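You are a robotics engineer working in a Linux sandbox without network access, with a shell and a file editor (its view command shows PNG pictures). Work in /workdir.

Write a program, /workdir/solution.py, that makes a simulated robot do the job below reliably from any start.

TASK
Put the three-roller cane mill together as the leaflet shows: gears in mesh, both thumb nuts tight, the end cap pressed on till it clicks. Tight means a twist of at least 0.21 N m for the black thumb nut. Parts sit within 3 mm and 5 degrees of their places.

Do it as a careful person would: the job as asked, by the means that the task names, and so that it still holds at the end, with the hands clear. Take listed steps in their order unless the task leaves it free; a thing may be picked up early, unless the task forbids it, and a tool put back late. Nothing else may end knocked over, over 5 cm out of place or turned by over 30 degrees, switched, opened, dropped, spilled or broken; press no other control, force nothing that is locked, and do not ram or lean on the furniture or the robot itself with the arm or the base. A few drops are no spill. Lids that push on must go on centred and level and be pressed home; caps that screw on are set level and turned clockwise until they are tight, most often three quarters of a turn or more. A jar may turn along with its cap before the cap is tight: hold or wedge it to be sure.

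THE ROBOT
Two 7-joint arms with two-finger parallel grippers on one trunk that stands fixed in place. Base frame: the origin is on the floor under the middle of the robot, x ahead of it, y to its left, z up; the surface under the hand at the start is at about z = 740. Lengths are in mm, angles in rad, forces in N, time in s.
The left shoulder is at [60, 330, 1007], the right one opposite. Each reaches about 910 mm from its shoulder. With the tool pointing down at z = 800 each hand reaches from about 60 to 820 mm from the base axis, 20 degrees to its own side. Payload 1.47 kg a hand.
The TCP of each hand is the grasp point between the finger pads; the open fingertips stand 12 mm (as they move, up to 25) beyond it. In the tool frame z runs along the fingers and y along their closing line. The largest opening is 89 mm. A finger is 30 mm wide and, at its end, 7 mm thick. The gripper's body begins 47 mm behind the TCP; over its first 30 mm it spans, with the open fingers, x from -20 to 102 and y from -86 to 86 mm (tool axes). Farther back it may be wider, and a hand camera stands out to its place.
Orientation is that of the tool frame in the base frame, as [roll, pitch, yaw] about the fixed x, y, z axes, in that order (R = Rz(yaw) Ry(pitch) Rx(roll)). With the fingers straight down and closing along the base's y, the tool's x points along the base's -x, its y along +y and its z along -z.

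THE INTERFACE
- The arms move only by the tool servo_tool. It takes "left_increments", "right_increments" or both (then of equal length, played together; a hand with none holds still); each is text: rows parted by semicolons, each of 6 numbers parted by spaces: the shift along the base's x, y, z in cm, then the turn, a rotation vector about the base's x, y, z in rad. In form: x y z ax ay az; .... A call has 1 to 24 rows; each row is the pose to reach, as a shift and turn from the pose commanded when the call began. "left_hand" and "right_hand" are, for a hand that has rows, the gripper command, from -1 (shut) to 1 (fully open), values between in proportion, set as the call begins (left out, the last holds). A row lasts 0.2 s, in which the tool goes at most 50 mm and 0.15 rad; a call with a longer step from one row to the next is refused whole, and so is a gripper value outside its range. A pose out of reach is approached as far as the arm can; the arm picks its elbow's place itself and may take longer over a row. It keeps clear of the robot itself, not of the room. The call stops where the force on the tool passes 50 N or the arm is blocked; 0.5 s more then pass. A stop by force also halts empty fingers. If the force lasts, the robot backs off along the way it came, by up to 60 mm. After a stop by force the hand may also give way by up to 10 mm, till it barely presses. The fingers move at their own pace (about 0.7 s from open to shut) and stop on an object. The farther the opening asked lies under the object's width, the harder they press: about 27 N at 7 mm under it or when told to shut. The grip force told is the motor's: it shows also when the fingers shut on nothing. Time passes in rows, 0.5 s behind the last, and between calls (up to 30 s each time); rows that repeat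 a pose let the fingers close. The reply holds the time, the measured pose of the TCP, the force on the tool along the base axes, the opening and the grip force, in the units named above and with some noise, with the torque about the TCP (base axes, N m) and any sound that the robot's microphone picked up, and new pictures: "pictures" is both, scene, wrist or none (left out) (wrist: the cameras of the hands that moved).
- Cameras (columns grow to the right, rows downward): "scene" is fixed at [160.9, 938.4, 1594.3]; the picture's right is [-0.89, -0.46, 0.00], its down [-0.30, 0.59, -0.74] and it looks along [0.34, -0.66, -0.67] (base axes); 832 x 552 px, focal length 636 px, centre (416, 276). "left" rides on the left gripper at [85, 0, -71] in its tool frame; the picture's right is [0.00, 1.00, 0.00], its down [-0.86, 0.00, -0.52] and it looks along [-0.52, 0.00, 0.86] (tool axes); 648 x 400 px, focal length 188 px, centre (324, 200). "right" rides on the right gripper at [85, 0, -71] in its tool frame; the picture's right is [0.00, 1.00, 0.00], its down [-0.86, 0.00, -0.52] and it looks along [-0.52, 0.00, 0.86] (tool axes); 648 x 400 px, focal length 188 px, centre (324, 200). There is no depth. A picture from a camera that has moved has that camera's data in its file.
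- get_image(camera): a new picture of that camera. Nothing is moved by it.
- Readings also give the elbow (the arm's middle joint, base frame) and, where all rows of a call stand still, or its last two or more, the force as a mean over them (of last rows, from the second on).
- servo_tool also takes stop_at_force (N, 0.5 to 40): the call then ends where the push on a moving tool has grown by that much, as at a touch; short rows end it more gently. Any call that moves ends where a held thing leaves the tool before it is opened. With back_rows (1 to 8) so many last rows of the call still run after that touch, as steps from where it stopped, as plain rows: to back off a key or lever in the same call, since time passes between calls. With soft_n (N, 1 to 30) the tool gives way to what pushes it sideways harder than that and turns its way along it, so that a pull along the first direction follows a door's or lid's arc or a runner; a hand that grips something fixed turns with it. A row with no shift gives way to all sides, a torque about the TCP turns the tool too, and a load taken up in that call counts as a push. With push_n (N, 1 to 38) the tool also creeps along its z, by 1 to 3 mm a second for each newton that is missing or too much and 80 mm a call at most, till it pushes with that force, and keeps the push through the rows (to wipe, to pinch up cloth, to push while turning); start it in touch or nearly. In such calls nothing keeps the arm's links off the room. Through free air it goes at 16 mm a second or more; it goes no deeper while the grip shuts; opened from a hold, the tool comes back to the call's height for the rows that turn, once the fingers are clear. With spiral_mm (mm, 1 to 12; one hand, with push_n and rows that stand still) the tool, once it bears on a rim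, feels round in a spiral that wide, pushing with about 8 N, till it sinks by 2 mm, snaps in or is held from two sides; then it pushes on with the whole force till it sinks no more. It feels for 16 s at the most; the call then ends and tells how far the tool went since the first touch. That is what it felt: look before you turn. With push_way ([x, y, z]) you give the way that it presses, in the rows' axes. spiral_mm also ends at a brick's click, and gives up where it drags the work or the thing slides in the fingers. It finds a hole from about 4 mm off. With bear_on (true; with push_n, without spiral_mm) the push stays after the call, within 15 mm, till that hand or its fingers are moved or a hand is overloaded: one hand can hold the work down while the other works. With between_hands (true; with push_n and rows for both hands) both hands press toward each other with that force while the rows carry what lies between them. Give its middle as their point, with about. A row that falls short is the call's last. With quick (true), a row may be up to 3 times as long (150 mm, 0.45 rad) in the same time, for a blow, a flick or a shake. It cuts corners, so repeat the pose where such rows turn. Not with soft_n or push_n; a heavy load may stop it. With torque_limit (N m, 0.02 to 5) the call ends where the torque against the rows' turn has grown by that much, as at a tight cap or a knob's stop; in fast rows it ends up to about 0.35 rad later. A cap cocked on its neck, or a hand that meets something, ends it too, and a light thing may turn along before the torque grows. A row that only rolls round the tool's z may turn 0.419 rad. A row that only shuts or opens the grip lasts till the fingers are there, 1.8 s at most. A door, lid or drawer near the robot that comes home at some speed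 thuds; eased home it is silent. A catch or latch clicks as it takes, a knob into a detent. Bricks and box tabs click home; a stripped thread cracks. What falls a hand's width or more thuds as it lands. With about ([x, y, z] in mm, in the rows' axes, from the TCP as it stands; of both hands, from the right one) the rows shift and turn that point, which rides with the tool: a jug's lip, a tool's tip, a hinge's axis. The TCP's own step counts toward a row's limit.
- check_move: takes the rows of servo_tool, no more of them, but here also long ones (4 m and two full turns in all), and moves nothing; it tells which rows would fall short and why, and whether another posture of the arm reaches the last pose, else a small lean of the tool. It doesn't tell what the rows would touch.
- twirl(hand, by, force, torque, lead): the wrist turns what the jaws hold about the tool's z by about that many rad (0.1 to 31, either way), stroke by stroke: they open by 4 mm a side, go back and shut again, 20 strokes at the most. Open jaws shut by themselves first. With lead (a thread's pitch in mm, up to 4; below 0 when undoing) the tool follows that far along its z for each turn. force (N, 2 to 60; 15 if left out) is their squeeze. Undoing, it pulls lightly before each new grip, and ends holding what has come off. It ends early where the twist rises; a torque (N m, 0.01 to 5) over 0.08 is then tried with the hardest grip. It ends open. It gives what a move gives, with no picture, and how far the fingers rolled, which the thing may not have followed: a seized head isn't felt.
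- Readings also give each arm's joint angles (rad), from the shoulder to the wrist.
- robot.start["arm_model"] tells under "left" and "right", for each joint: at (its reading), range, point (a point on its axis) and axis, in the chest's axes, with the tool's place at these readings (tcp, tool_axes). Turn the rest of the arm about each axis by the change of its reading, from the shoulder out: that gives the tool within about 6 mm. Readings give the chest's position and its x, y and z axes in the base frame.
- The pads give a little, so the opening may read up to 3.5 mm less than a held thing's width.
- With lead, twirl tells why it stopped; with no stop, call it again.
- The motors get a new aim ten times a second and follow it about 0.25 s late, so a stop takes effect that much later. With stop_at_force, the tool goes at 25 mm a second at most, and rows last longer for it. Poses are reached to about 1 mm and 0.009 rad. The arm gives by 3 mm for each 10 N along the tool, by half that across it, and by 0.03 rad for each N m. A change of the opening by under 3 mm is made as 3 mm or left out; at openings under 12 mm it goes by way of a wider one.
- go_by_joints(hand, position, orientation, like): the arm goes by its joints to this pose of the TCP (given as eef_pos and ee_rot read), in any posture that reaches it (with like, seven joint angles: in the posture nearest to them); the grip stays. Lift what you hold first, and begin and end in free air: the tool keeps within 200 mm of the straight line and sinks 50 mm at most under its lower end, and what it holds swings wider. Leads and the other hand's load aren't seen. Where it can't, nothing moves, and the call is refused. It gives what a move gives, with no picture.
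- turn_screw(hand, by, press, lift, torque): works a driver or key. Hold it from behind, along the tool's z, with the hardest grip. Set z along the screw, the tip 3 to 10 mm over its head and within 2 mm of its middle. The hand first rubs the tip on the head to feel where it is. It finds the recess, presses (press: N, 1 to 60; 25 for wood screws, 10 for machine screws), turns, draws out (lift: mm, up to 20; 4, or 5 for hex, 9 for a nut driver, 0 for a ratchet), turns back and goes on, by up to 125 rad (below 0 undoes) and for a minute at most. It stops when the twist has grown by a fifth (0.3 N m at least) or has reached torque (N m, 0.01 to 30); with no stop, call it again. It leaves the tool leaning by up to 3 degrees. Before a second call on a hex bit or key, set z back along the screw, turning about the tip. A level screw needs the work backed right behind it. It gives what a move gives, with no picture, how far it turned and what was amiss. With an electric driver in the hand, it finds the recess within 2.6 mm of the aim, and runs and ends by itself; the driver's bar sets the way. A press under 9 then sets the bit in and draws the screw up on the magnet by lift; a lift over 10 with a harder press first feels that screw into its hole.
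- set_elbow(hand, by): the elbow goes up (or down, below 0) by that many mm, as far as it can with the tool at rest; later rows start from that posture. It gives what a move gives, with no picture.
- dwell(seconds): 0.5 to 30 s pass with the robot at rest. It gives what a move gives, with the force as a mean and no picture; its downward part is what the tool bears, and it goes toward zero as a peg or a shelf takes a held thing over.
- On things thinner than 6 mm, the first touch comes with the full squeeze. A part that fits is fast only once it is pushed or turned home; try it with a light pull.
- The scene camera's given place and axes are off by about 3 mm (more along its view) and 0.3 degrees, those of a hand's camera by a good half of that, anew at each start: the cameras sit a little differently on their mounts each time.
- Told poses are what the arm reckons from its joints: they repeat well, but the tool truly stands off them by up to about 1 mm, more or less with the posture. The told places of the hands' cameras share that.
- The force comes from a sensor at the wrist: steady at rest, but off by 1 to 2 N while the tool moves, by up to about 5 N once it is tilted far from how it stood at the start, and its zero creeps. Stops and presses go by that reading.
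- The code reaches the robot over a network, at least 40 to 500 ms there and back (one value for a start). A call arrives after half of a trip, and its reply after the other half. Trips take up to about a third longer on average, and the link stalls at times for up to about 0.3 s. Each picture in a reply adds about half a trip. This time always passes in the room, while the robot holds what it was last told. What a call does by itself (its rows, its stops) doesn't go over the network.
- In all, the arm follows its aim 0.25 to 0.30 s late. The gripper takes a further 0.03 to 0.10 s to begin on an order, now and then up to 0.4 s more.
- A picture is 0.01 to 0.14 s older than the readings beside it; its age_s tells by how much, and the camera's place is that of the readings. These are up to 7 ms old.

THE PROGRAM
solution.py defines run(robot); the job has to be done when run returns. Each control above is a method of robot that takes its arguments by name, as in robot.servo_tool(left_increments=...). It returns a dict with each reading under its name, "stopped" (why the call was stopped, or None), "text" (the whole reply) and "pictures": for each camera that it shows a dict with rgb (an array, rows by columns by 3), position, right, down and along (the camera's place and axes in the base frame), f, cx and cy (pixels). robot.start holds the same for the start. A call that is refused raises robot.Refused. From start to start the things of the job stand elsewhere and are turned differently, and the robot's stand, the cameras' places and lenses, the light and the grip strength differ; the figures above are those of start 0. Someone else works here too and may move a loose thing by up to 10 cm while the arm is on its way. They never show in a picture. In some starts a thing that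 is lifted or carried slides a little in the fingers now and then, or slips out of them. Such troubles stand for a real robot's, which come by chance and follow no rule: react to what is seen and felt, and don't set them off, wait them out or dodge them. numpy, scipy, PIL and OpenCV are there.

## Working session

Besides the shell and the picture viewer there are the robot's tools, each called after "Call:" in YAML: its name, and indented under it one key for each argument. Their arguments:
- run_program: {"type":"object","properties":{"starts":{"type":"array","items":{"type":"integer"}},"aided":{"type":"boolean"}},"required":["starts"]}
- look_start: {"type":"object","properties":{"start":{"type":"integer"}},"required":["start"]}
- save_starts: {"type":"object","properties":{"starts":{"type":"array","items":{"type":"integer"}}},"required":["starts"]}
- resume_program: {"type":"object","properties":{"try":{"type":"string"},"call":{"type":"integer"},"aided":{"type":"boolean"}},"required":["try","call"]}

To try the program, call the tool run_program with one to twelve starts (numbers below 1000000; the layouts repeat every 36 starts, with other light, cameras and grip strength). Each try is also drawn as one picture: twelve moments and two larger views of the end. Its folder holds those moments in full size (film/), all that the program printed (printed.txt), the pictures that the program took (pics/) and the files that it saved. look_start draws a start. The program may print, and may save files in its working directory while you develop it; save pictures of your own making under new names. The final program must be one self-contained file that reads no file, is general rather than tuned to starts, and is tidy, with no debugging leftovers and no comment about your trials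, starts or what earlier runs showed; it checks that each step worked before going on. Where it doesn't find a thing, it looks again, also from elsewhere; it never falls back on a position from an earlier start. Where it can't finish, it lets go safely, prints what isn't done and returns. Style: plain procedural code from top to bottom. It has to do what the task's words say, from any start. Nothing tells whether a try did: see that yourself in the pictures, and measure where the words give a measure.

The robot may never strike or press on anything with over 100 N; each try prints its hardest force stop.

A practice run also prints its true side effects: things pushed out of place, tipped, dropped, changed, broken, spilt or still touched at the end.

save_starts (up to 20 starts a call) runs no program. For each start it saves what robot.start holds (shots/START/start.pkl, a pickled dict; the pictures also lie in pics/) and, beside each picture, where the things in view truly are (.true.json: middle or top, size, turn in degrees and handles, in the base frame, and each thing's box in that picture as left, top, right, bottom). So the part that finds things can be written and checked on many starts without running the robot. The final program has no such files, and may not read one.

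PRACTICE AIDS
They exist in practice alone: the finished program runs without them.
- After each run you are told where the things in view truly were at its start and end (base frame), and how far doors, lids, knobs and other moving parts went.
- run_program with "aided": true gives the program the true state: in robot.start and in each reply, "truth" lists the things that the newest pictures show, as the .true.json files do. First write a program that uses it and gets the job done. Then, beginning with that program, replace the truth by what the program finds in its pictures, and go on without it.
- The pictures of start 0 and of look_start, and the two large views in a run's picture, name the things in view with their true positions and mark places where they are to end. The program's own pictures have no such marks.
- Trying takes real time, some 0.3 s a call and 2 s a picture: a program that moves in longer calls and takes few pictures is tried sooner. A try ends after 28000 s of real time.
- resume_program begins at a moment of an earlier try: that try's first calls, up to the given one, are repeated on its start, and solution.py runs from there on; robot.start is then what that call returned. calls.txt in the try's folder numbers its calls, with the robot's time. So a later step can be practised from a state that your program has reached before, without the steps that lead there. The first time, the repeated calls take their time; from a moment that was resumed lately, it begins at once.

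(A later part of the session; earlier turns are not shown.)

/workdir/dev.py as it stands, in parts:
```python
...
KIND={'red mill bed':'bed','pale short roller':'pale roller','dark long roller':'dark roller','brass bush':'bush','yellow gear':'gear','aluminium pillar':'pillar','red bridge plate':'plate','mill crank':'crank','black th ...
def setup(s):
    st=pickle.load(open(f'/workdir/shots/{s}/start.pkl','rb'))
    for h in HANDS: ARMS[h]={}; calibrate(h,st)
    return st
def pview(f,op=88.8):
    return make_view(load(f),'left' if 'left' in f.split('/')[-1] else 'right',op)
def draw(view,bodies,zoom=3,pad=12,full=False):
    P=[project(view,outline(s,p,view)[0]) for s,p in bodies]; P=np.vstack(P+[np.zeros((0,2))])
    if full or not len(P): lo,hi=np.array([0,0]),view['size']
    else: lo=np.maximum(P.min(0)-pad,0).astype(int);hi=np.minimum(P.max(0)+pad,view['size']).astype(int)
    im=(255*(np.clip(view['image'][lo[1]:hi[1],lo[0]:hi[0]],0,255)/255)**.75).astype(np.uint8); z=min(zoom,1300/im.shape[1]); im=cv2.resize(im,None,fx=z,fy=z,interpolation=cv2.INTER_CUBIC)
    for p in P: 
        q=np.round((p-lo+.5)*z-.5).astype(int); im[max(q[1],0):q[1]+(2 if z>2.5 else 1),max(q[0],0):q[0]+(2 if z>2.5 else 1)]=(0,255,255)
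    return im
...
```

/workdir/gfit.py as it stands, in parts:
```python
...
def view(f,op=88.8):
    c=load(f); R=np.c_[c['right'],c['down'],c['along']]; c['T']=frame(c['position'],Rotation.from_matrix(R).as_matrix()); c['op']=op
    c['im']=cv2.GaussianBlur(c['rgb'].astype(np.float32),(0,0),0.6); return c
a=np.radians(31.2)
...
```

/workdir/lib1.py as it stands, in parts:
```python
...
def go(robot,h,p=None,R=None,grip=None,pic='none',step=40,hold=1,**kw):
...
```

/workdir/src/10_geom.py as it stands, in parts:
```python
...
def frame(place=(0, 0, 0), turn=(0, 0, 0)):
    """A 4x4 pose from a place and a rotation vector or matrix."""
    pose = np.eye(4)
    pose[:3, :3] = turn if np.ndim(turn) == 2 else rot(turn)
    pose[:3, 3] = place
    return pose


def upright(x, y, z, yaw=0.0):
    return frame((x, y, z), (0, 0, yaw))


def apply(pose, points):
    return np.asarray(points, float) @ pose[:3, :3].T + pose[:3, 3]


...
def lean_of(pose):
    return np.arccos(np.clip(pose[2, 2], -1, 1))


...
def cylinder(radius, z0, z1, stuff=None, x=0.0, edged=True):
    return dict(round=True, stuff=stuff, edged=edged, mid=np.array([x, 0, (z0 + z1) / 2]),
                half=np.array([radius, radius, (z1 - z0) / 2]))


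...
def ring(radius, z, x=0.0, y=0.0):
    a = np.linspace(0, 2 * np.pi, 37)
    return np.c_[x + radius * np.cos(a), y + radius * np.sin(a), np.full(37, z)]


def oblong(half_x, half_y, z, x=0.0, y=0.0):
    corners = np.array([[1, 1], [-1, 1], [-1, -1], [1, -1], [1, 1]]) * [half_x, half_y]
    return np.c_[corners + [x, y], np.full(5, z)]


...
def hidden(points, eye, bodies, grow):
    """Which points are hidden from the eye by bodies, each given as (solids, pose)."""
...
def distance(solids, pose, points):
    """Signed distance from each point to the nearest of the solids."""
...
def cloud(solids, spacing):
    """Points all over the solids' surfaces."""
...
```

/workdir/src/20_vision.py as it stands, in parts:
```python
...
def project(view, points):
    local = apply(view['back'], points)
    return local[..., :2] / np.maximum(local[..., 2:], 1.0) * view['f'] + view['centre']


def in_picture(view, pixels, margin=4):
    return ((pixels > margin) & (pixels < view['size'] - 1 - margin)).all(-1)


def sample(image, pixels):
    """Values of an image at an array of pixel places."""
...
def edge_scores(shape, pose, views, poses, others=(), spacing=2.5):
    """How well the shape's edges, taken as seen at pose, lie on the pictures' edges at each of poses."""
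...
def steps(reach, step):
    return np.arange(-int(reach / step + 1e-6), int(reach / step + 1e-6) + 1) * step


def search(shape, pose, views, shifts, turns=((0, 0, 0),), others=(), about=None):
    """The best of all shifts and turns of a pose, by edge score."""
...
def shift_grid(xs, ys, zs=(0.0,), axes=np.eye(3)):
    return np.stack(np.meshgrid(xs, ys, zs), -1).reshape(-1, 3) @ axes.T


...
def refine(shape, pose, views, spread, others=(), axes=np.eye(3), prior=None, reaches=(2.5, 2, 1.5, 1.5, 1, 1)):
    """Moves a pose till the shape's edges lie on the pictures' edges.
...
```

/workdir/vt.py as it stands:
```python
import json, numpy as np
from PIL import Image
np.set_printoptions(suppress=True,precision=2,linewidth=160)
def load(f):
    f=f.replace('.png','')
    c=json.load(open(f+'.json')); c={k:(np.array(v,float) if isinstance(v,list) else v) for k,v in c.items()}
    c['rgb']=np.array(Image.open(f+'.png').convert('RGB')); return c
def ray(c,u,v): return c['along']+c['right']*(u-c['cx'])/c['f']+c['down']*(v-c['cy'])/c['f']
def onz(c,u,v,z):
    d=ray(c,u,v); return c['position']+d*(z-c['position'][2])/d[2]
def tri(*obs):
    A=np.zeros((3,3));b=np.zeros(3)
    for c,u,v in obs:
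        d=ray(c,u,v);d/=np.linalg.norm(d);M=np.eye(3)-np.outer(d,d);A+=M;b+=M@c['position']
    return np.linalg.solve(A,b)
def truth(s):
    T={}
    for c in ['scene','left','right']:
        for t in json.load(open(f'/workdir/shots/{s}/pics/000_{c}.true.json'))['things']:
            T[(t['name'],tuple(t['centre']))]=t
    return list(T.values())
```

View /workdir/v/m.png

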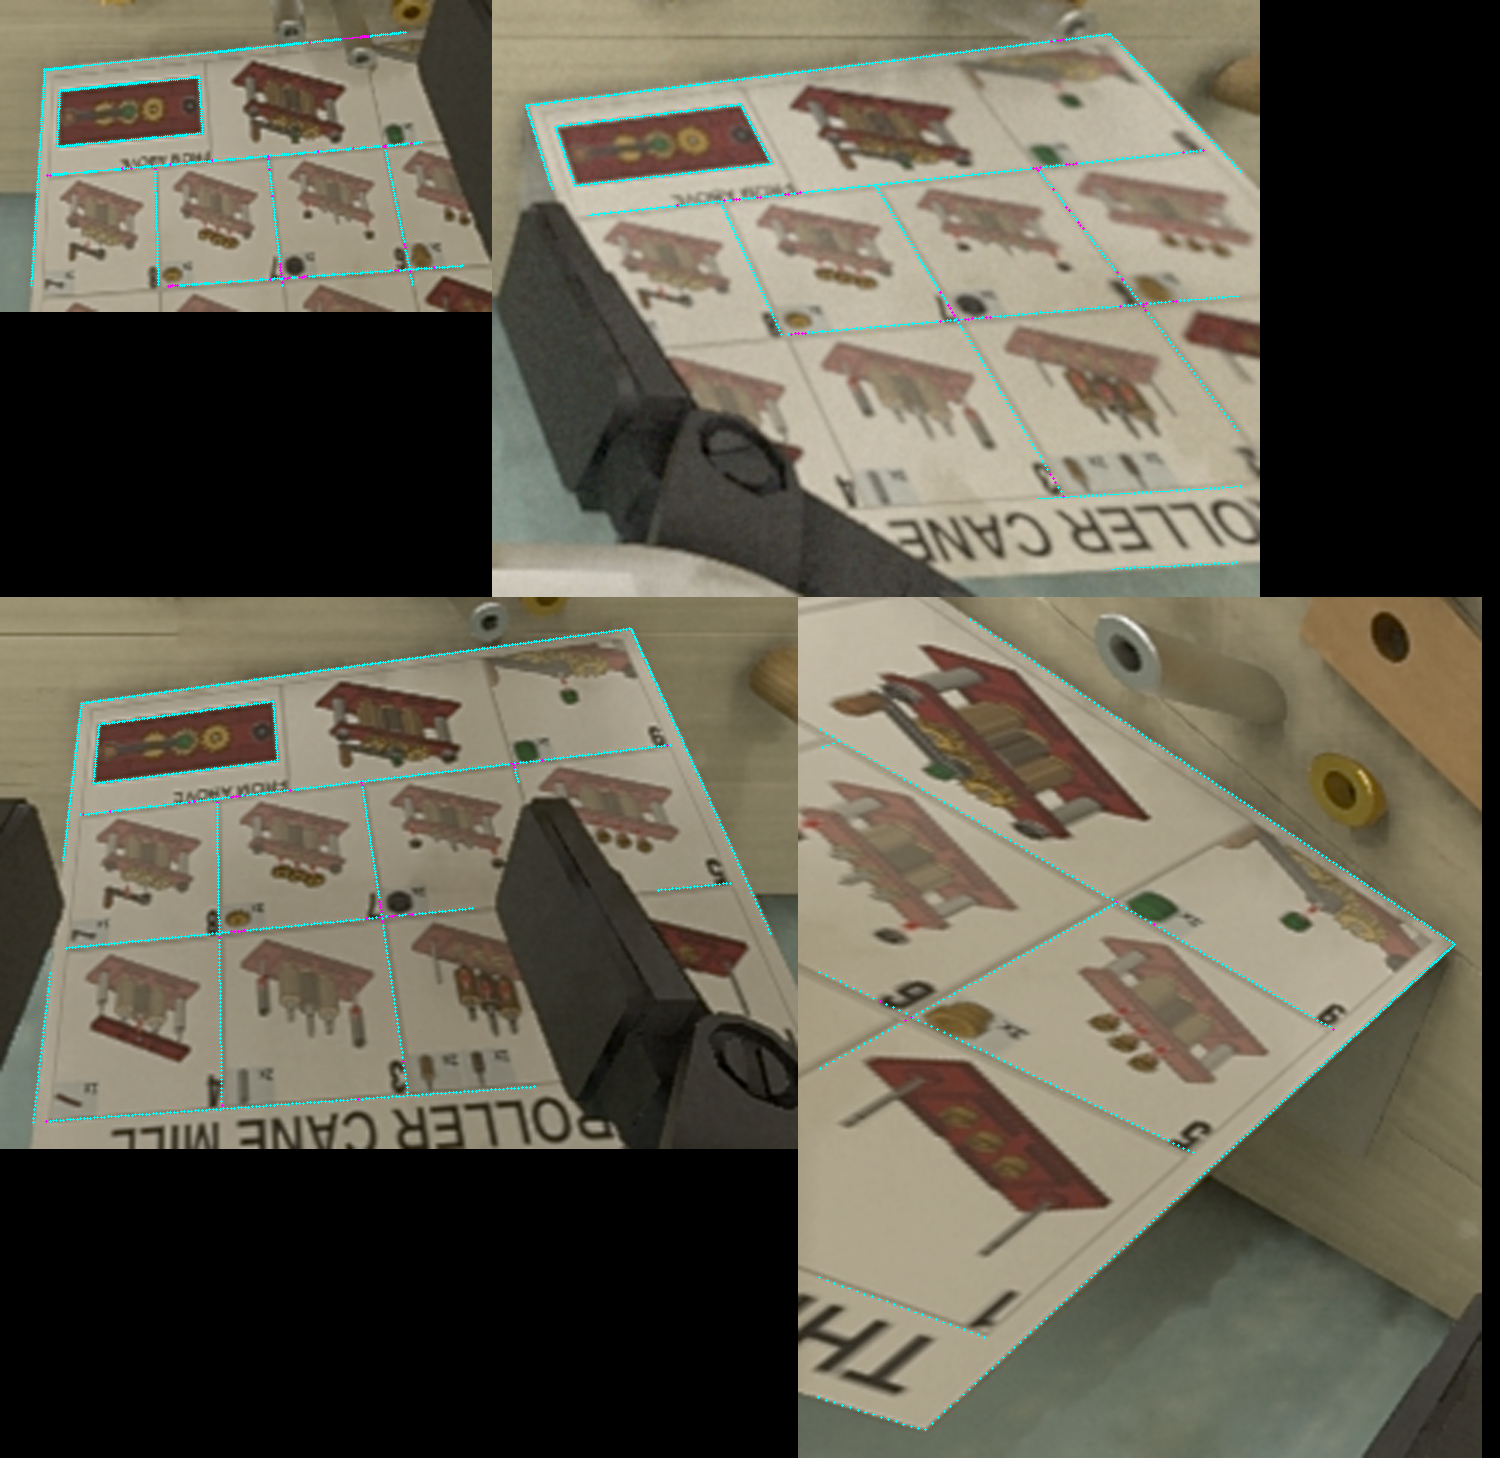

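```bash
cd /workdir && cat >> dev.py <<'EOF'
def true_things(s,T=None):
    out=[]
    for t in (T or truth(s)):
        k=KIND[t['name']]; c=np.array(t['centre'],float); y=np.radians(t['yaw'])
        if k=='crank': p=upright(*c,y)@frame(turn=(0,np.radians(t['tilt']),0))@frame((-58,0,-31))
        elif t['tilt']>45: p=None
        else: p=upright(c[0],c[1],t['foot_top_z'][0],y)
        out.append(dict(kind=k,pose=p,centre=c,yaw=y,tilt=t['tilt']))
    return out
EOF
cat > t.py <<'EOF'
from dev import *
import collections
D=collections.defaultdict(list)
for s in range(12):
    setup(s); TT=[t for t in true_things(s) if t['pose'] is not None]
    B=[(SHAPES[t['kind']]['solids'],t['pose']) for t in TT]
    refs=[]
    for f in sorted(glob.glob(f'runs/005_start{s}/pics/*t.png')):
        v=pview(f); G=shift_grid(np.arange(350,750,15),np.arange(-150,600,15),[TABLE]); px=project(v,G); ok=in_picture(v,px)&~hidden(G,v['eye'],v['hand'],2)
        L=np.log(v['image']+6); ref=np.median(sample(L,px[ok]),0); refs.append(np.exp(ref).astype(int).tolist()); L=L-ref
        Fe=np.dstack([L.mean(2),L[...,0]-L[...,1],L[...,1]-L[...,2]])
        D['table'].append(sample(Fe,px[ok])[::20])
        for t in TT:
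            for so in SHAPES[t['kind']]['solids']:
                if so['half'][0]<10 or (t['kind']=='bed' and so['round']): continue
                P=apply(t['pose'],cloud([dict(so,half=so['half']*.7)],6)); px=project(v,P)
                ok=in_picture(v,px)&~hidden(P,v['eye'],v['hand']+[b for b in B if b[1] is not t['pose']],2)
                if ok.any(): x=sample(Fe,px[ok]); D[t['kind']+'/'+so['stuff']].append(x[np.random.permutation(len(x))[:20]])
    print(s,refs)
cols=[(255,0,0),(0,160,0),(0,0,255),(200,200,0),(255,0,255),(0,200,200),(0,0,0),(255,128,0),(128,0,128),(128,128,128),(128,64,0),(255,150,150)]
im=np.full((750,1500,3),255,np.uint8)
for i,(k,x) in enumerate(D.items()):
    x=np.vstack(x); print(k,len(x),np.percentile(x,[10,50,90],axis=0).T.round(2).tolist())
    for p in x[np.random.permutation(len(x))[:1500]]:
        cv2.circle(im,(int(200+p[1]*350),int(520-p[2]*280)),1,cols[i],-1); cv2.circle(im,(int(1300+p[0]*220),int(520-p[2]*280)),1,cols[i],-1)
    cv2.putText(im,k,(5,15+16*i),0,.5,cols[i])
cv2.imwrite('v/m.png',im[...,::-1])
EOF
python t.py
```

```text
0 [[129, 124, 94], [141, 127, 94], [127, 122, 92], [149, 135, 100], [131, 120, 90], [121, 116, 87], [119, 111, 84], [123, 115, 86]]
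1 [[114, 112, 95], [108, 102, 81], [99, 97, 82], [96, 91, 73], [100, 94, 75], [105, 101, 85], [101, 96, 82], [103, 98, 82]]
2 [[123, 111, 86], [129, 118, 92], [119, 107, 82], [120, 110, 86], [131, 121, 94], [124, 111, 86], [113, 95, 72], [119, 102, 77]]
3 [[110, 98, 69], [131, 117, 86], [108, 97, 68], [118, 106, 78], [122, 111, 82], [103, 91, 64], [113, 97, 69], [108, 94, 66]]
4 [[120, 112, 84], [119, 105, 76], [114, 107, 80], [106, 94, 67], [118, 105, 75], [104, 97, 73], [107, 97, 72], [110, 100, 75]]
5 [[125, 118, 91], [138, 134, 107], [118, 112, 86], [126, 121, 98], [126, 120, 97], [116, 107, 83], [116, 108, 83], [122, 115, 89]]
6 [[136, 119, 89], [153, 139, 105], [152, 133, 100], [145, 130, 98], [150, 138, 104], [150, 130, 98], [131, 110, 80], [133, 113, 84]]
7 [[107, 100, 78], [109, 101, 78], [102, 96, 75], [114, 107, 82], [113, 105, 81], [107, 101, 78], [97, 90, 70], [95, 89, 68]]
8 [[106, 107, 86], [146, 139, 111], [100, 102, 82], [140, 134, 107], [146, 142, 114], [107, 109, 88], [99, 95, 76], [99, 99, 79]]
9 [[119, 115, 96], [134, 132, 111], [112, 107, 90], [138, 136, 114], [127, 126, 105], [124, 117, 98], [111, 105, 89], [116, 110, 92]]
10 [[113, 104, 77], [139, 128, 96], [108, 100, 75], [135, 124, 93], [134, 123, 93], [123, 113, 84], [105, 91, 67], [91, 80, 58]]
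11 [[160, 146, 119], [146, 142, 120], [147, 135, 109], [133, 130, 109], [150, 148, 126], [154, 140, 113], [146, 128, 104], [144, 131, 106]]
table 4738 [[-0.8, 0.01, 0.22], [-0.04, -0.01, 0.52], [-0.05, -0.01, 0.17]]
bed/red 1692 [[-1.38, -0.98, -0.67], [0.23, 0.68, 0.84], [-0.11, -0.03, 0.58]]
pale roller/wood 2485 [[-0.47, -0.17, 0.06], [0.08, 0.13, 0.15], [0.17, 0.23, 0.28]]
bush/yellow 8449 [[-1.32, -0.73, -0.38], [0.08, 0.18, 0.25], [0.47, 0.75, 1.08]]
gear/yellow 4007 [[-0.76, -0.23, -0.09], [0.13, 0.16, 0.19], [0.67, 0.83, 1.03]]
dark roller/dark 1000 [[-1.14, -0.92, -0.68], [0.07, 0.14, 0.18], [0.04, 0.13, 0.25]]
pillar/steel 2813 [[-0.42, -0.3, -0.07], [-0.07, -0.02, 0.01], [-0.13, -0.02, 0.02]]
plate/red 1264 [[-0.85, -0.63, -0.51], [0.46, 0.69, 0.8], [-0.11, -0.06, -0.0]]
crank/black 2336 [[-1.32, -0.93, -0.6], [-0.09, -0.05, 0.02], [-0.2, -0.13, -0.01]]
crank/wood 1220 [[-0.61, -0.28, -0.07], [0.22, 0.27, 0.3], [0.18, 0.26, 0.34]]
nut/black 5223 [[-1.39, -1.12, -0.87], [-0.13, -0.08, -0.03], [-0.21, -0.16, -0.04]]
```

View /workdir/v/m.png

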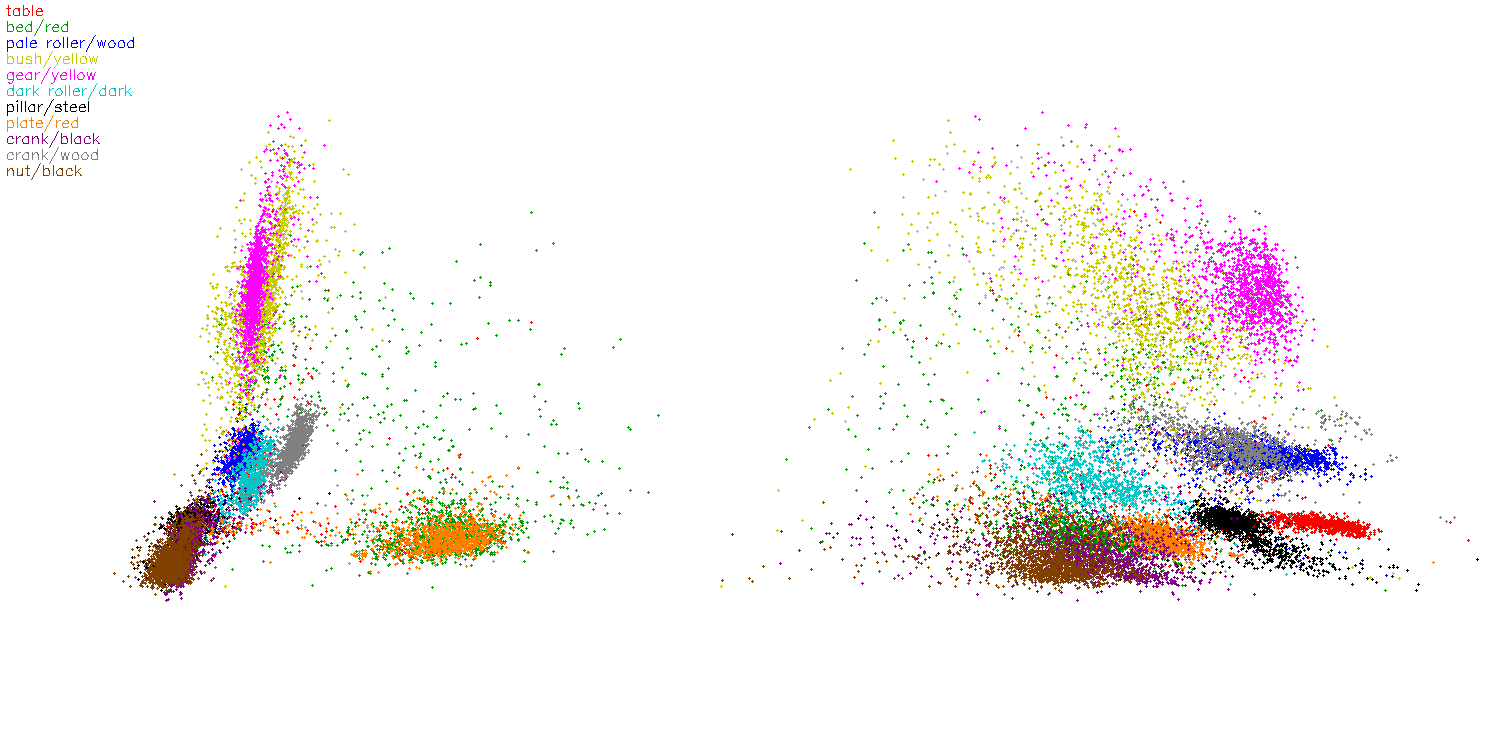

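```bash
cd /workdir && cat > src/15_shapes.py <<'EOF'


# ---------------------------------------------------------------- the parts

def make_shape(solids, lines=(), bulk=(), rests=(), **facts):
    """A part on its foot: solids and edge lines as they are seen, and further bulk to keep clear of.

    It is looked for by the colour of its first solid, standing or in one of its other rests.
    width is what the fingers close on, and floor how low their tips may go.
    period is the turn about z after which the part is the same again (0 if it is round).
    """
    points = cloud(list(solids) + list(bulk), 3.0)
    low, high = points.min(0), points.max(0)
    marks = [(s['stuff'], cloud([dict(s, half=s['half'] * 0.8)], s['half'].max() / 3)) for s in solids if s['stuff']]
    return dict(dict(period=0.0), solids=solids, lines=list(lines), cloud=points, marks=marks, top=high[2],
                middle=(low + high) / 2, rests=[np.eye(4), *rests], **facts)


def lying(radius):
    return frame((0, 0, radius), (0, np.pi / 2, 0))


def roller_shape(stuff, square_top, *pin):
    return make_shape([cylinder(22.8, 14, 76, stuff), cylinder(8, 0, 14), cylinder(8, 76, 100),
                       cylinder(6.3, 100, square_top, edged=False), *pin], rests=[lying(22.8)], width=16, floor=79)


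def gear_shape():
    flank = np.array([[18.9, 5.1, 12], [19.6, 1.7, 12], [24, 1.3, 12], [26.2, 0.4, 12]])
    tooth = np.vstack([flank * [1, -1, 1], flank[::-1]])
    teeth = np.vstack([tooth[1:] @ rot(UP * k * np.pi / 6).T for k in range(12)])
    return make_shape([cylinder(19.5, 0, 12, 'yellow', edged=False)], [teeth, oblong(6.9, 6.9, 12)],
                      [cylinder(27.3, 0, 12)], width=54.8, floor=1.5, period=np.pi / 6)


def leaflet_shape():
    """The leaflet leans on its prop, and is known by the red view from above in its corner."""
    sheet = make_shape([box(21, 70, -194, -57, -1, 0, 'red'), box(0, 300, -210.5, 210.5, -1, 0)], period=2 * np.pi)
    return dict(sheet, rests=[frame((0, 0, 3), (0, -np.pi / 3, 0))])


SHAFTS, STUDS = (0, -48, 48), (-118, 118)
SHAPES = {
    'bed': make_shape([box(-140, 140, -50, 50, 0, 12, 'red')]
                      + [cylinder(15, 12, 26, 'yellow', x, edged=False) for x in SHAFTS]
                      + [cylinder(4, 18, 116, x=x) for x in STUDS],
                      [ring(15, 26, x) for x in SHAFTS], [box(-86, 86, -43, 43, 12, 24)], period=np.pi),
    'leaflet': leaflet_shape(),
    'plate': make_shape([box(-135, 135, -20, 20, 0, 14, 'red')],
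                        [ring(12.2, 14, x) for x in SHAFTS] + [ring(4.6, 14, x) for x in STUDS],
                        width=40, floor=2, period=np.pi),
    'rack': make_shape([box(-110, 110, -30, 30, 0, 18, 'wood')], [ring(8.3, 18, x) for x in (-80, 0, 80)], period=np.pi),
    'dark roller': roller_shape('dark', 131, cylinder(3.7, 131, 140, edged=False)),
    'pale roller': roller_shape('wood', 119),
    'crank': make_shape([box(12, 112, -8, 8, 10, 16, 'black'), cylinder(15, 0, 16, 'black'),
                         cylinder(10.5, 16, 62, 'wood', 120, edged=False)], [oblong(6.9, 6.9, 16), ring(8.5, 62, 120)],
                        rests=[frame((0, 0, 1.3), (0, 0.087, 0))], width=30, floor=3, period=2 * np.pi),
    'gear': gear_shape(),
    'bush': make_shape([cylinder(15.8, 12, 22, 'yellow'), cylinder(11.7, 0, 12)], [ring(8.3, 22)], width=32, floor=13.5),
    'nut': make_shape([cylinder(15.7, 4, 15, 'black'), cylinder(11, 0, 4, edged=False)], [ring(4.15, 15)],
                      width=32, floor=4),
    'cap': make_shape([cylinder(11, 0, 15, 'green')], width=22, floor=3),
    'block': make_shape([box(-22, 22, -20, 20, 0, 10, 'wood')], period=np.pi),
    'pillar': make_shape([cylinder(11.9, 72, 74, 'steel', edged=False), cylinder(12, 0, 74)], [ring(5.8, 74)],
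                         rests=[lying(12)], width=24, floor=50),
}
COUNTS = {'pale roller': 2, 'gear': 3, 'bush': 3, 'nut': 2, 'pillar': 2}

# Mean and spread of each stuff's lightness, redness and yellowness, as logs against the table top's.
COLOURS = {
    'table': ((-0.05, 0.0, 0.0), (0.3, 0.035, 0.04)),
    'red': ((-0.8, 0.62, -0.03), (0.5, 0.2, 0.12)),
    'yellow': ((-0.5, 0.17, 0.8), (0.55, 0.08, 0.27)),
    'wood': ((-0.15, 0.17, 0.22), (0.3, 0.07, 0.08)),
    'dark': ((-0.95, 0.13, 0.1), (0.3, 0.06, 0.1)),
    'black': ((-1.15, -0.06, -0.14), (0.35, 0.06, 0.08)),
    'steel': ((-0.15, -0.04, -0.13), (0.35, 0.04, 0.06)),
    'green': ((-0.6, -0.6, 0.25), (0.5, 0.25, 0.2)),
}
EOF
cat > src/40_find.py <<'EOF'


# ---------------------------------------------------------------- finding things

PLAN_STEP = 3.0
PLAN = np.stack(np.meshgrid(np.arange(150, 1000, PLAN_STEP), np.arange(-500, 950, PLAN_STEP), [TABLE], indexing='ij'), -1)[:, :, 0]


def bodies(*but):
    return [(SHAPES[t['kind']]['solids'], t['pose']) for t in THINGS if not any(t is b for b in but)]


def seen(view, points, others):
    """Which of the points the view shows."""
    result = in_picture(view, project(view, points)) & (apply(view['back'], points)[:, 2] > 15)
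    result[result] = ~hidden(points[result], view['eye'], view['hand'] + others, 1.5)
    return result


def stuff_maps(view):
    """For each stuff, how likely it is at each pixel."""
    if 'stuffs' not in view:
        image = np.log(view['image'] + 6)
        spots = shift_grid(np.arange(300, 800, 12), np.arange(-300, 750, 12), [TABLE])
        spots = spots[seen(view, spots, bodies())]
        spots = spots[np.argsort(norm(spots - view['eye'], axis=1))[:1200]]
        r, g, b = np.moveaxis(image - np.median(sample(image, project(view, spots)), 0), 2, 0)
        colour = np.dstack([(r + g + b) / 3, r - g, g - b])
        odds = {stuff: (1 + (((colour - np.float32(mean)) / np.float32(spread)) ** 2).sum(2) / 6) ** -5
                for stuff, (mean, spread) in COLOURS.items()}
        total = sum(odds.values()) + 1e-4
        view['stuffs'] = {stuff: odds[stuff] / total for stuff in odds}
    return view['stuffs']


def plan_of(views, stuff, height):
    """A plan of the table that tells where the views agree on a stuff at a height."""
    points = PLAN.reshape(-1, 3) + UP * height
    total, weights = np.zeros(len(points)), np.full(len(points), 0.02)
    for view in views:
        if 'screened' not in view:
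            pixels = np.stack(np.meshgrid(*[np.arange(0, n, 4) for n in view['size']]), -1)
            rays = np.dstack([(pixels + 1.5 - view['centre']) / view['f'], np.ones(pixels.shape[:2])])
            free = ~hidden(apply(view['pose'], 300 * rays.reshape(-1, 3)), view['eye'], view['hand'], 3)
            view['screened'] = cv2.resize(free.reshape(pixels.shape[:2]).astype(np.float32), tuple(view['size']))
        pixels = project(view, points)
        steep = (view['eye'][2] - points[:, 2]) / norm(points - view['eye'], axis=1)
        weight = in_picture(view, pixels) * sample(view['screened'], pixels) * steep ** 3
        total += weight * sample(stuff_maps(view)[stuff], pixels)
        weights += weight
    return (total / weights).reshape(PLAN.shape[:2]).astype(np.float32)


def guesses(shape, rest, views, others):
    """Rough poses in which a shape, in one of its rests, covers patches of its own colour."""
    stuff, marks = shape['marks'][0]
    marks = apply(rest, marks)
    centre = marks.mean(0) * [1, 1, 0]
    heights = {round(h / 8) * 8 for h in np.percentile(marks[:, 2], (25, 90))}
    plan = np.mean([plan_of(views, stuff, height) for height in heights], 0)
    for solids, pose in others:
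        plan[distance(solids[:3], pose, PLAN + UP * min(heights)) < 2] = 0
    period = shape['period'] if rest[2, 2] > 0.9 else 2 * np.pi
    yaws = np.arange(0, period - 0.01, np.pi / 12) if period > 1 else [0.0]
    half = int(norm((marks - centre)[:, :2], axis=1).max() / 0.8 / PLAN_STEP) + 6
    fits = []
    for yaw in yaws:
        cells = ((marks - centre) @ rot(UP * yaw).T)[:, 1::-1] / 0.8 / PLAN_STEP + half
        inside = np.zeros((2 * half + 1,) * 2, np.uint8)
        cv2.fillConvexPoly(inside, cv2.convexHull(np.round(cells).astype(np.int32)), 1)
        around = cv2.dilate(inside, np.ones((9, 9), np.uint8)) - inside
        fits.append(cv2.filter2D(plan, -1, (inside / inside.sum() - 0.5 * around / around.sum()).astype(np.float32)))
    fit, yaw = np.max(fits, 0), np.array(yaws)[np.argmax(fits, 0)]
    poses = []
    for _ in range(5):
        peak = np.unravel_index(fit.argmax(), fit.shape)
        if fit[peak] < 0.08:
            break
        poses += [frame(PLAN[peak], UP * (yaw[peak] + flip)) @ frame(-centre) @ rest
                  for flip in ((0, np.pi) if period > 4 else (0,))]
        fit[norm(PLAN - PLAN[peak], axis=2) < max(25, half * PLAN_STEP * 0.5)] = 0
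    return poses


def best_views(shape, pose, views, others, count):
    """Those of the views that show a shape best."""
    marks = apply(pose, shape['marks'][0][1])
    worth = np.array([seen(view, marks, others).mean() / norm(view['eye'] - marks.mean(0)) for view in views])
    return [views[k] for k in np.argsort(-worth)[:count] if worth[k] > 0.3 * worth.max()]


def likeness(shape, pose, views, others):
    """How well colours and edges bear out a shape at a pose: about 0.5 if it is there, 0 if not, None if unseen."""
    chances = []
    for stuff, marks in shape['marks']:
        marks = apply(pose, marks)
        values = [sample(stuff_maps(view)[stuff], project(view, marks[seen(view, marks, others)])) for view in views]
        if sum(map(len, values)) > 0.3 * len(marks):
            chances.append(np.concatenate(values).mean())
    if not chances:
        return None
    return np.sqrt(np.mean(chances) * max(0, edge_scores(shape, pose, views, [pose], others)[0]))


def settle(shape, pose, views, others, reach=9.0, swing=0.2):
    """Fits a thing that rests on the table, from a pose that is up to reach and swing off."""
    standing = lean_of(pose) < 0.3
    free = shape['period'] > 0 or not standing
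    about = apply(pose, shape['marks'][0][1].mean(0))
    step = min(norm(view['eye'] - about) for view in views) / 130
    length = norm(apply(pose, shape['cloud'][::7]) - about, axis=1).max()
    turns = np.outer(steps(min(swing, 0.27), 1.5 * step / length), UP) if free else [np.zeros(3)]
    pose, _ = search(shape, pose, views, shift_grid(steps(reach, step), steps(reach, step)), turns, others, about)
    along = pose[:3, 0] if standing or pose[2, 0] > 0 else pose[:3, 2]
    axes = rot(UP * np.arctan2(along[1], along[0]))
    tips = len(shape['rests']) > 1 and free
    return refine(shape, pose, views, [5, 5, 1.5 if tips else 0.5, 0, 0.03 * tips, 0.1 * free], others, axes)[0]


def clashes(shape, pose, others):
    points = apply(pose, shape['cloud'][::5])
    return any((distance(solids, at, points) < -3).mean() > 0.04 for solids, at in others)


def find(kind, views):
    """Adds to THINGS those of a kind that are missing there and that the views show."""
    shape, others, found = SHAPES[kind], bodies(), []
    for rest in shape['rests']:
        for pose in guesses(shape, rest, views, others):
            chosen = best_views(shape, pose, views, others, 3)
            if chosen and not clashes(shape, pose, others):
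                pose = settle(shape, pose, chosen, others, swing=0.27 if kind == 'gear' else 0.15)
                found.append((likeness(shape, pose, chosen, others) or 0, pose))
    note('find', kind, [(round(s, 2), p[:3, 3].round().tolist()) for s, p in sorted(found, key=lambda f: -f[0])[:5]])  #DEV
    for score, pose in sorted(found, key=lambda f: -f[0]):
        if score > 0.25 and lacking(kind) and not clashes(shape, pose, bodies()):
            THINGS.append(dict(kind=kind, pose=pose))
            THINGS[-1]['score'] = score  #DEV


def lacking(kind):
    return COUNTS.get(kind, 1) - sum(thing['kind'] == kind for thing in THINGS)
EOF
cat > src/05_dev.py <<'EOF'


import time as _time
_LOG = []
def _fmt(a):
    if isinstance(a, np.ndarray):
        if a.shape == (4, 4):
            return '<%.1f %.1f %.1f|%.1f %.1f %.1f>' % (*a[:3, 3], *np.degrees(Rotation.from_matrix(a[:3, :3]).as_euler('xyz')))
        return str(np.round(a, 2).tolist())
    if isinstance(a, (float, np.floating)): return '%.2f' % a
    return str(a).replace('np.float64', '').replace('np.float32', '')
def note(*a):
    line = '%6.1f #%d ' % (NOW.get('reading', {}).get('clock', 0), NOW.get('calls', 0)) + ' '.join(_fmt(x) for x in a)
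    if 'robot' in NOW:
        with open('log.txt', 'a') as f: f.write(line + '\n')
    _LOG.append(line)
EOF
cat > tfind.py <<'EOF'
from dev import *
import dev
S=[int(a) for a in sys.argv[2:]]
for s in S:
    setup(s); THINGS.clear(); dev._LOG.clear(); t0=time.time()
    V=[pview(f) for f in sorted(glob.glob(f'runs/{sys.argv[1]}_start{s}/pics/*t.png'))]
    for k in SHAPES: find(k,V)
    TT=true_things(s); msg=[]
    for t in THINGS:
        c=apply(t['pose'],SHAPES[t['kind']]['middle']); d=[norm((u['centre']-c)[:2]) for u in TT if u['kind']==t['kind']]
        msg.append('%s %.2f%s'%(t['kind'][:4],t['score'],'' if not d or min(d)<3 else '(%.0f!)'%min(d)))
    print(s,'%.0fs'%(time.time()-t0),' '.join(msg),'MISSING' if any(lacking(k) for k in SHAPES) else '',[k for k in SHAPES if lacking(k)])
    if len(S)==1:
        print('\n'.join(dev._LOG)); sheet([draw(v,[(SHAPES[t['kind']],t['pose']) for t in THINGS],zoom=1.15,full=True) for v in V[2:]])
EOF
python tfind.py 005 6
```

```text
6 43s bed 0.66 leaf 0.76 plat 0.84 rack 0.70 dark 0.65 pale 0.58 pale 0.55 cran 0.37(306!) gear 0.49 gear 0.47 gear 0.41 bush 0.79 bush 0.79 bush 0.78 nut 0.79 nut 0.77 cap 0.84 bloc 0.42 pill 0.43(678!) pill 0.32(317!)  []
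   0.0 #0 find bed [((0.66), [540.0, 250.0, 741.0]), ((0.21), [541.0, 340.0, 740.0]), ((0.21), [541.0, 172.0, 740.0]), ((0.11), [396.0, 220.0, 740.0]), ((0.1), [450.0, 159.0, 741.0])]
   0.0 #0 find leaflet [((0.76), [781.0, 247.0, 746.0]), ((0.36), [333.0, 286.0, 743.0]), ((0.35), [447.0, 167.0, 744.0]), ((0.31), [536.0, 143.0, 743.0]), ((0.3), [542.0, 52.0, 743.0])]
   0.0 #0 find plate [((0.84), [397.0, 220.0, 739.0]), ((0.54), [366.0, 286.0, 739.0]), ((0.52), [428.0, 154.0, 739.0]), ((0.32), [329.0, 363.0, 739.0])]
   0.0 #0 find rack [((0.7), [611.0, 550.0, 741.0]), ((0.45), [611.0, 492.0, 740.0]), ((0.42), [611.0, 611.0, 740.0]), ((0.19), [539.0, 572.0, 740.0]), ((0.13), [547.0, 637.0, 740.0])]
   0.0 #0 find dark roller [((0.65), [718.0, 510.0, 740.0]), ((0.35), [679.0, 515.0, 764.0]), ((0.3), [704.0, 509.0, 740.0]), ((0.3), [770.0, 507.0, 766.0]), ((0.3), [794.0, 508.0, 766.0])]
   0.0 #0 find pale roller [((0.58), [568.0, 564.0, 764.0]), ((0.55), [487.0, 627.0, 740.0]), ((0.53), [479.0, 563.0, 761.0]), ((0.29), [593.0, 564.0, 761.0]), ((0.25), [503.0, 563.0, 762.0])]
   0.0 #0 find crank [((0.37), [170.0, 185.0, 740.0]), ((0.37), [171.0, 184.0, 741.0]), ((0.37), [171.0, 212.0, 741.0]), ((0.37), [170.0, 212.0, 740.0]), ((0.37), [170.0, 148.0, 741.0])]
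   0.0 #0 find gear [((0.49), [511.0, -201.0, 740.0]), ((0.47), [696.0, 90.0, 741.0]), ((0.41), [697.0, -181.0, 740.0]), ((0.19), [639.0, 322.0, 740.0]), ((0.12), [677.0, 421.0, 740.0])]
   0.0 #0 find bush [((0.79), [430.0, 398.0, 740.0]), ((0.79), [674.0, 415.0, 740.0]), ((0.78), [636.0, 317.0, 740.0])]
   0.0 #0 find nut [((0.79), [682.0, -57.0, 740.0]), ((0.77), [486.0, -44.0, 740.0]), ((0.61), [429.0, 4.0, 740.0]), ((0.27), [175.0, -100.0, 740.0]), ((0.15), [181.0, -51.0, 740.0])]
   0.0 #0 find cap [((0.84), [547.0, -1.0, 740.0]), ((0.28), [932.0, 934.0, 740.0]), ((0.28), [916.0, -449.0, 740.0]), ((0.26), [971.0, 934.0, 740.0]), ((0.23), [835.0, -444.0, 740.0])]
   0.0 #0 find block [((0.42), [407.0, -105.0, 740.0]), ((0.03), [510.0, 596.0, 740.0]), ((0.03), [536.0, 598.0, 740.0]), ((0.02), [504.0, 646.0, 740.0])]
   0.0 #0 find pillar [((0.43), [203.0, -167.0, 740.0]), ((0.32), [803.0, 330.0, 740.0]), ((0.28), [806.0, 206.0, 740.0]), (0, [723.0, 123.0, 752.0]), (0, [874.0, 156.0, 752.0])]
```

View /workdir/v/m.png

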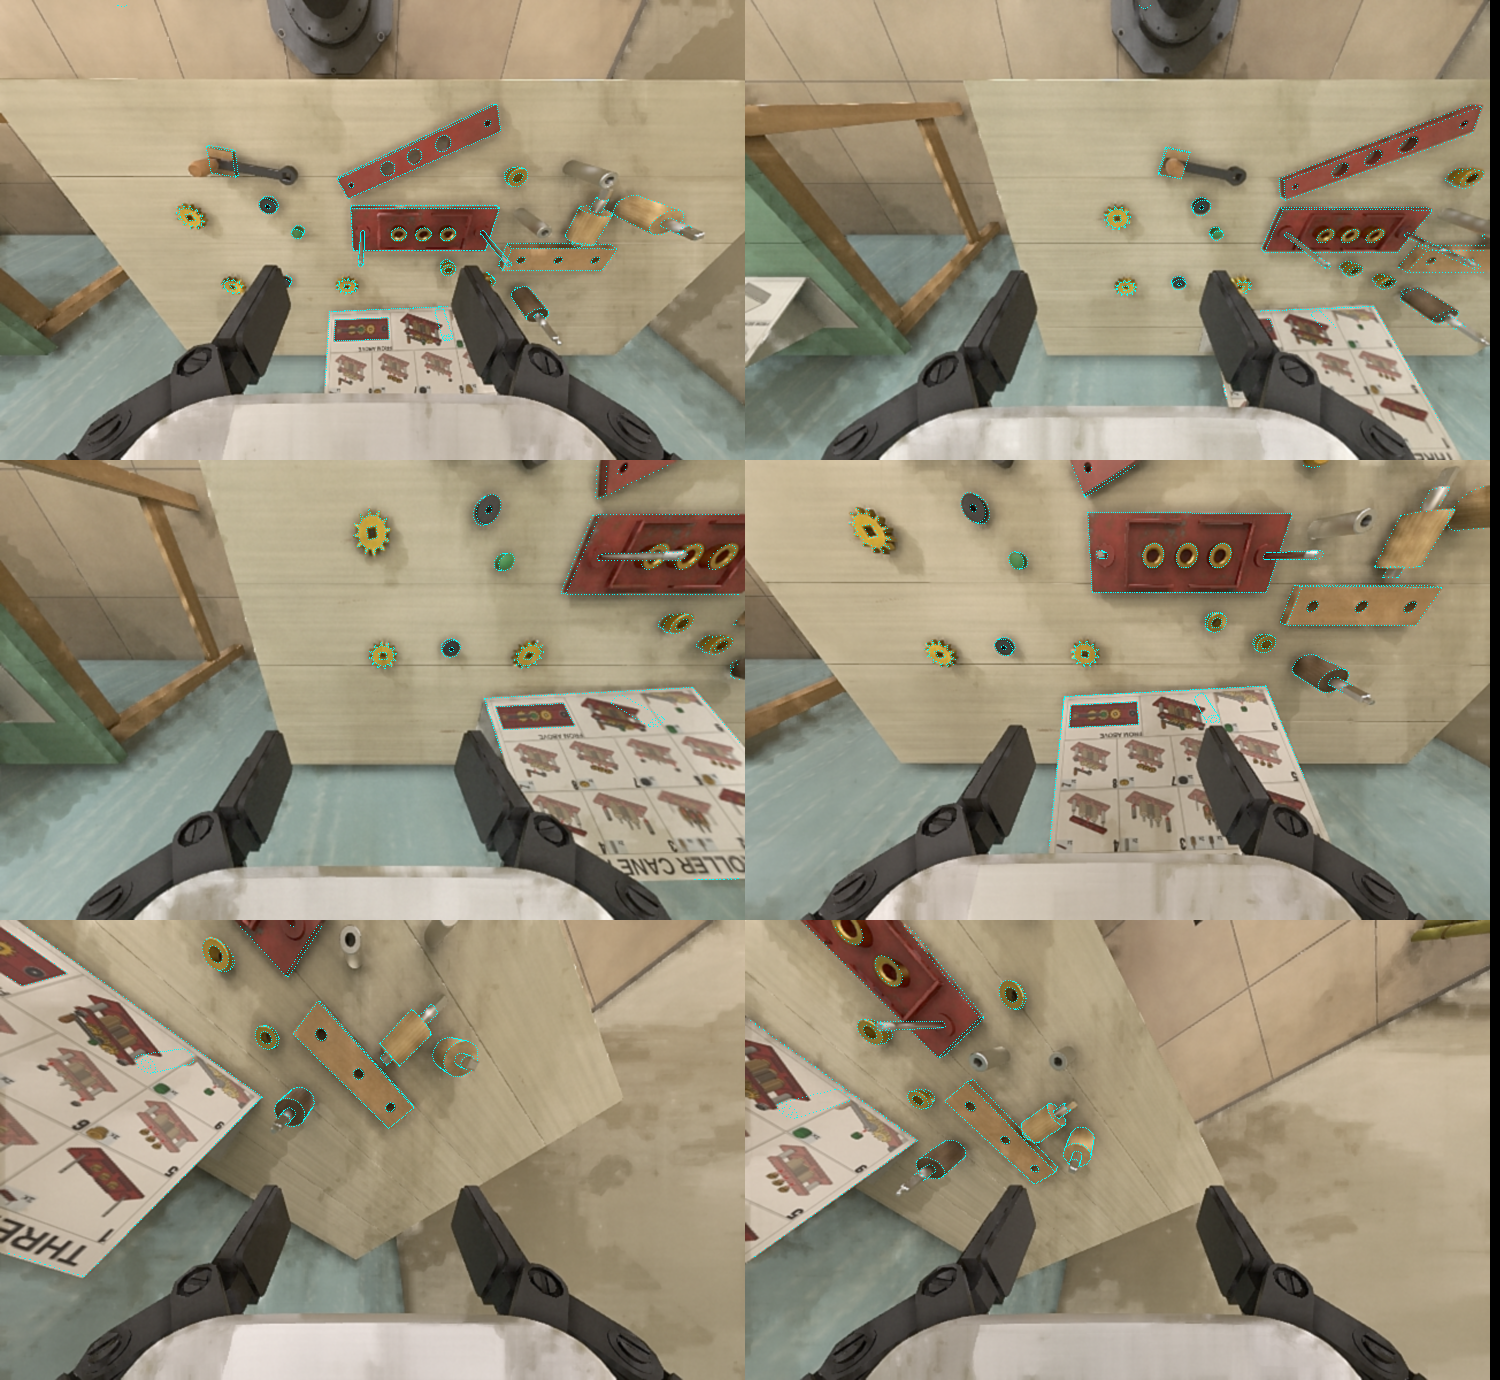

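```bash
cd /workdir && cat > t.py <<'EOF'
from dev import *
ims=[]
for s in (1,3,6,7,8,10):
    setup(s); THINGS.clear()
    V=[pview(f) for f in sorted(glob.glob(f'runs/005_start{s}/pics/*t.png'))]
    a=plan_of(V,'table',0); b=plan_of(V,'steel',73); c=plan_of(V,'black',73)+plan_of(V,'dark',73)
    im=np.dstack([a,a,a])*255; im2=np.dstack([b,b,np.clip(c,0,1)])*255
    for t in true_things(s):
        if t['kind']=='pillar': cv2.circle(im2,(int((t['centre'][1]+500)/3),int((t['centre'][0]-150)/3)),9,(255,0,0),1)
    ims.append(np.vstack([im,im2]).astype(np.uint8))
sheet(ims)
EOF
python t.py
```

```text
(no output)
```

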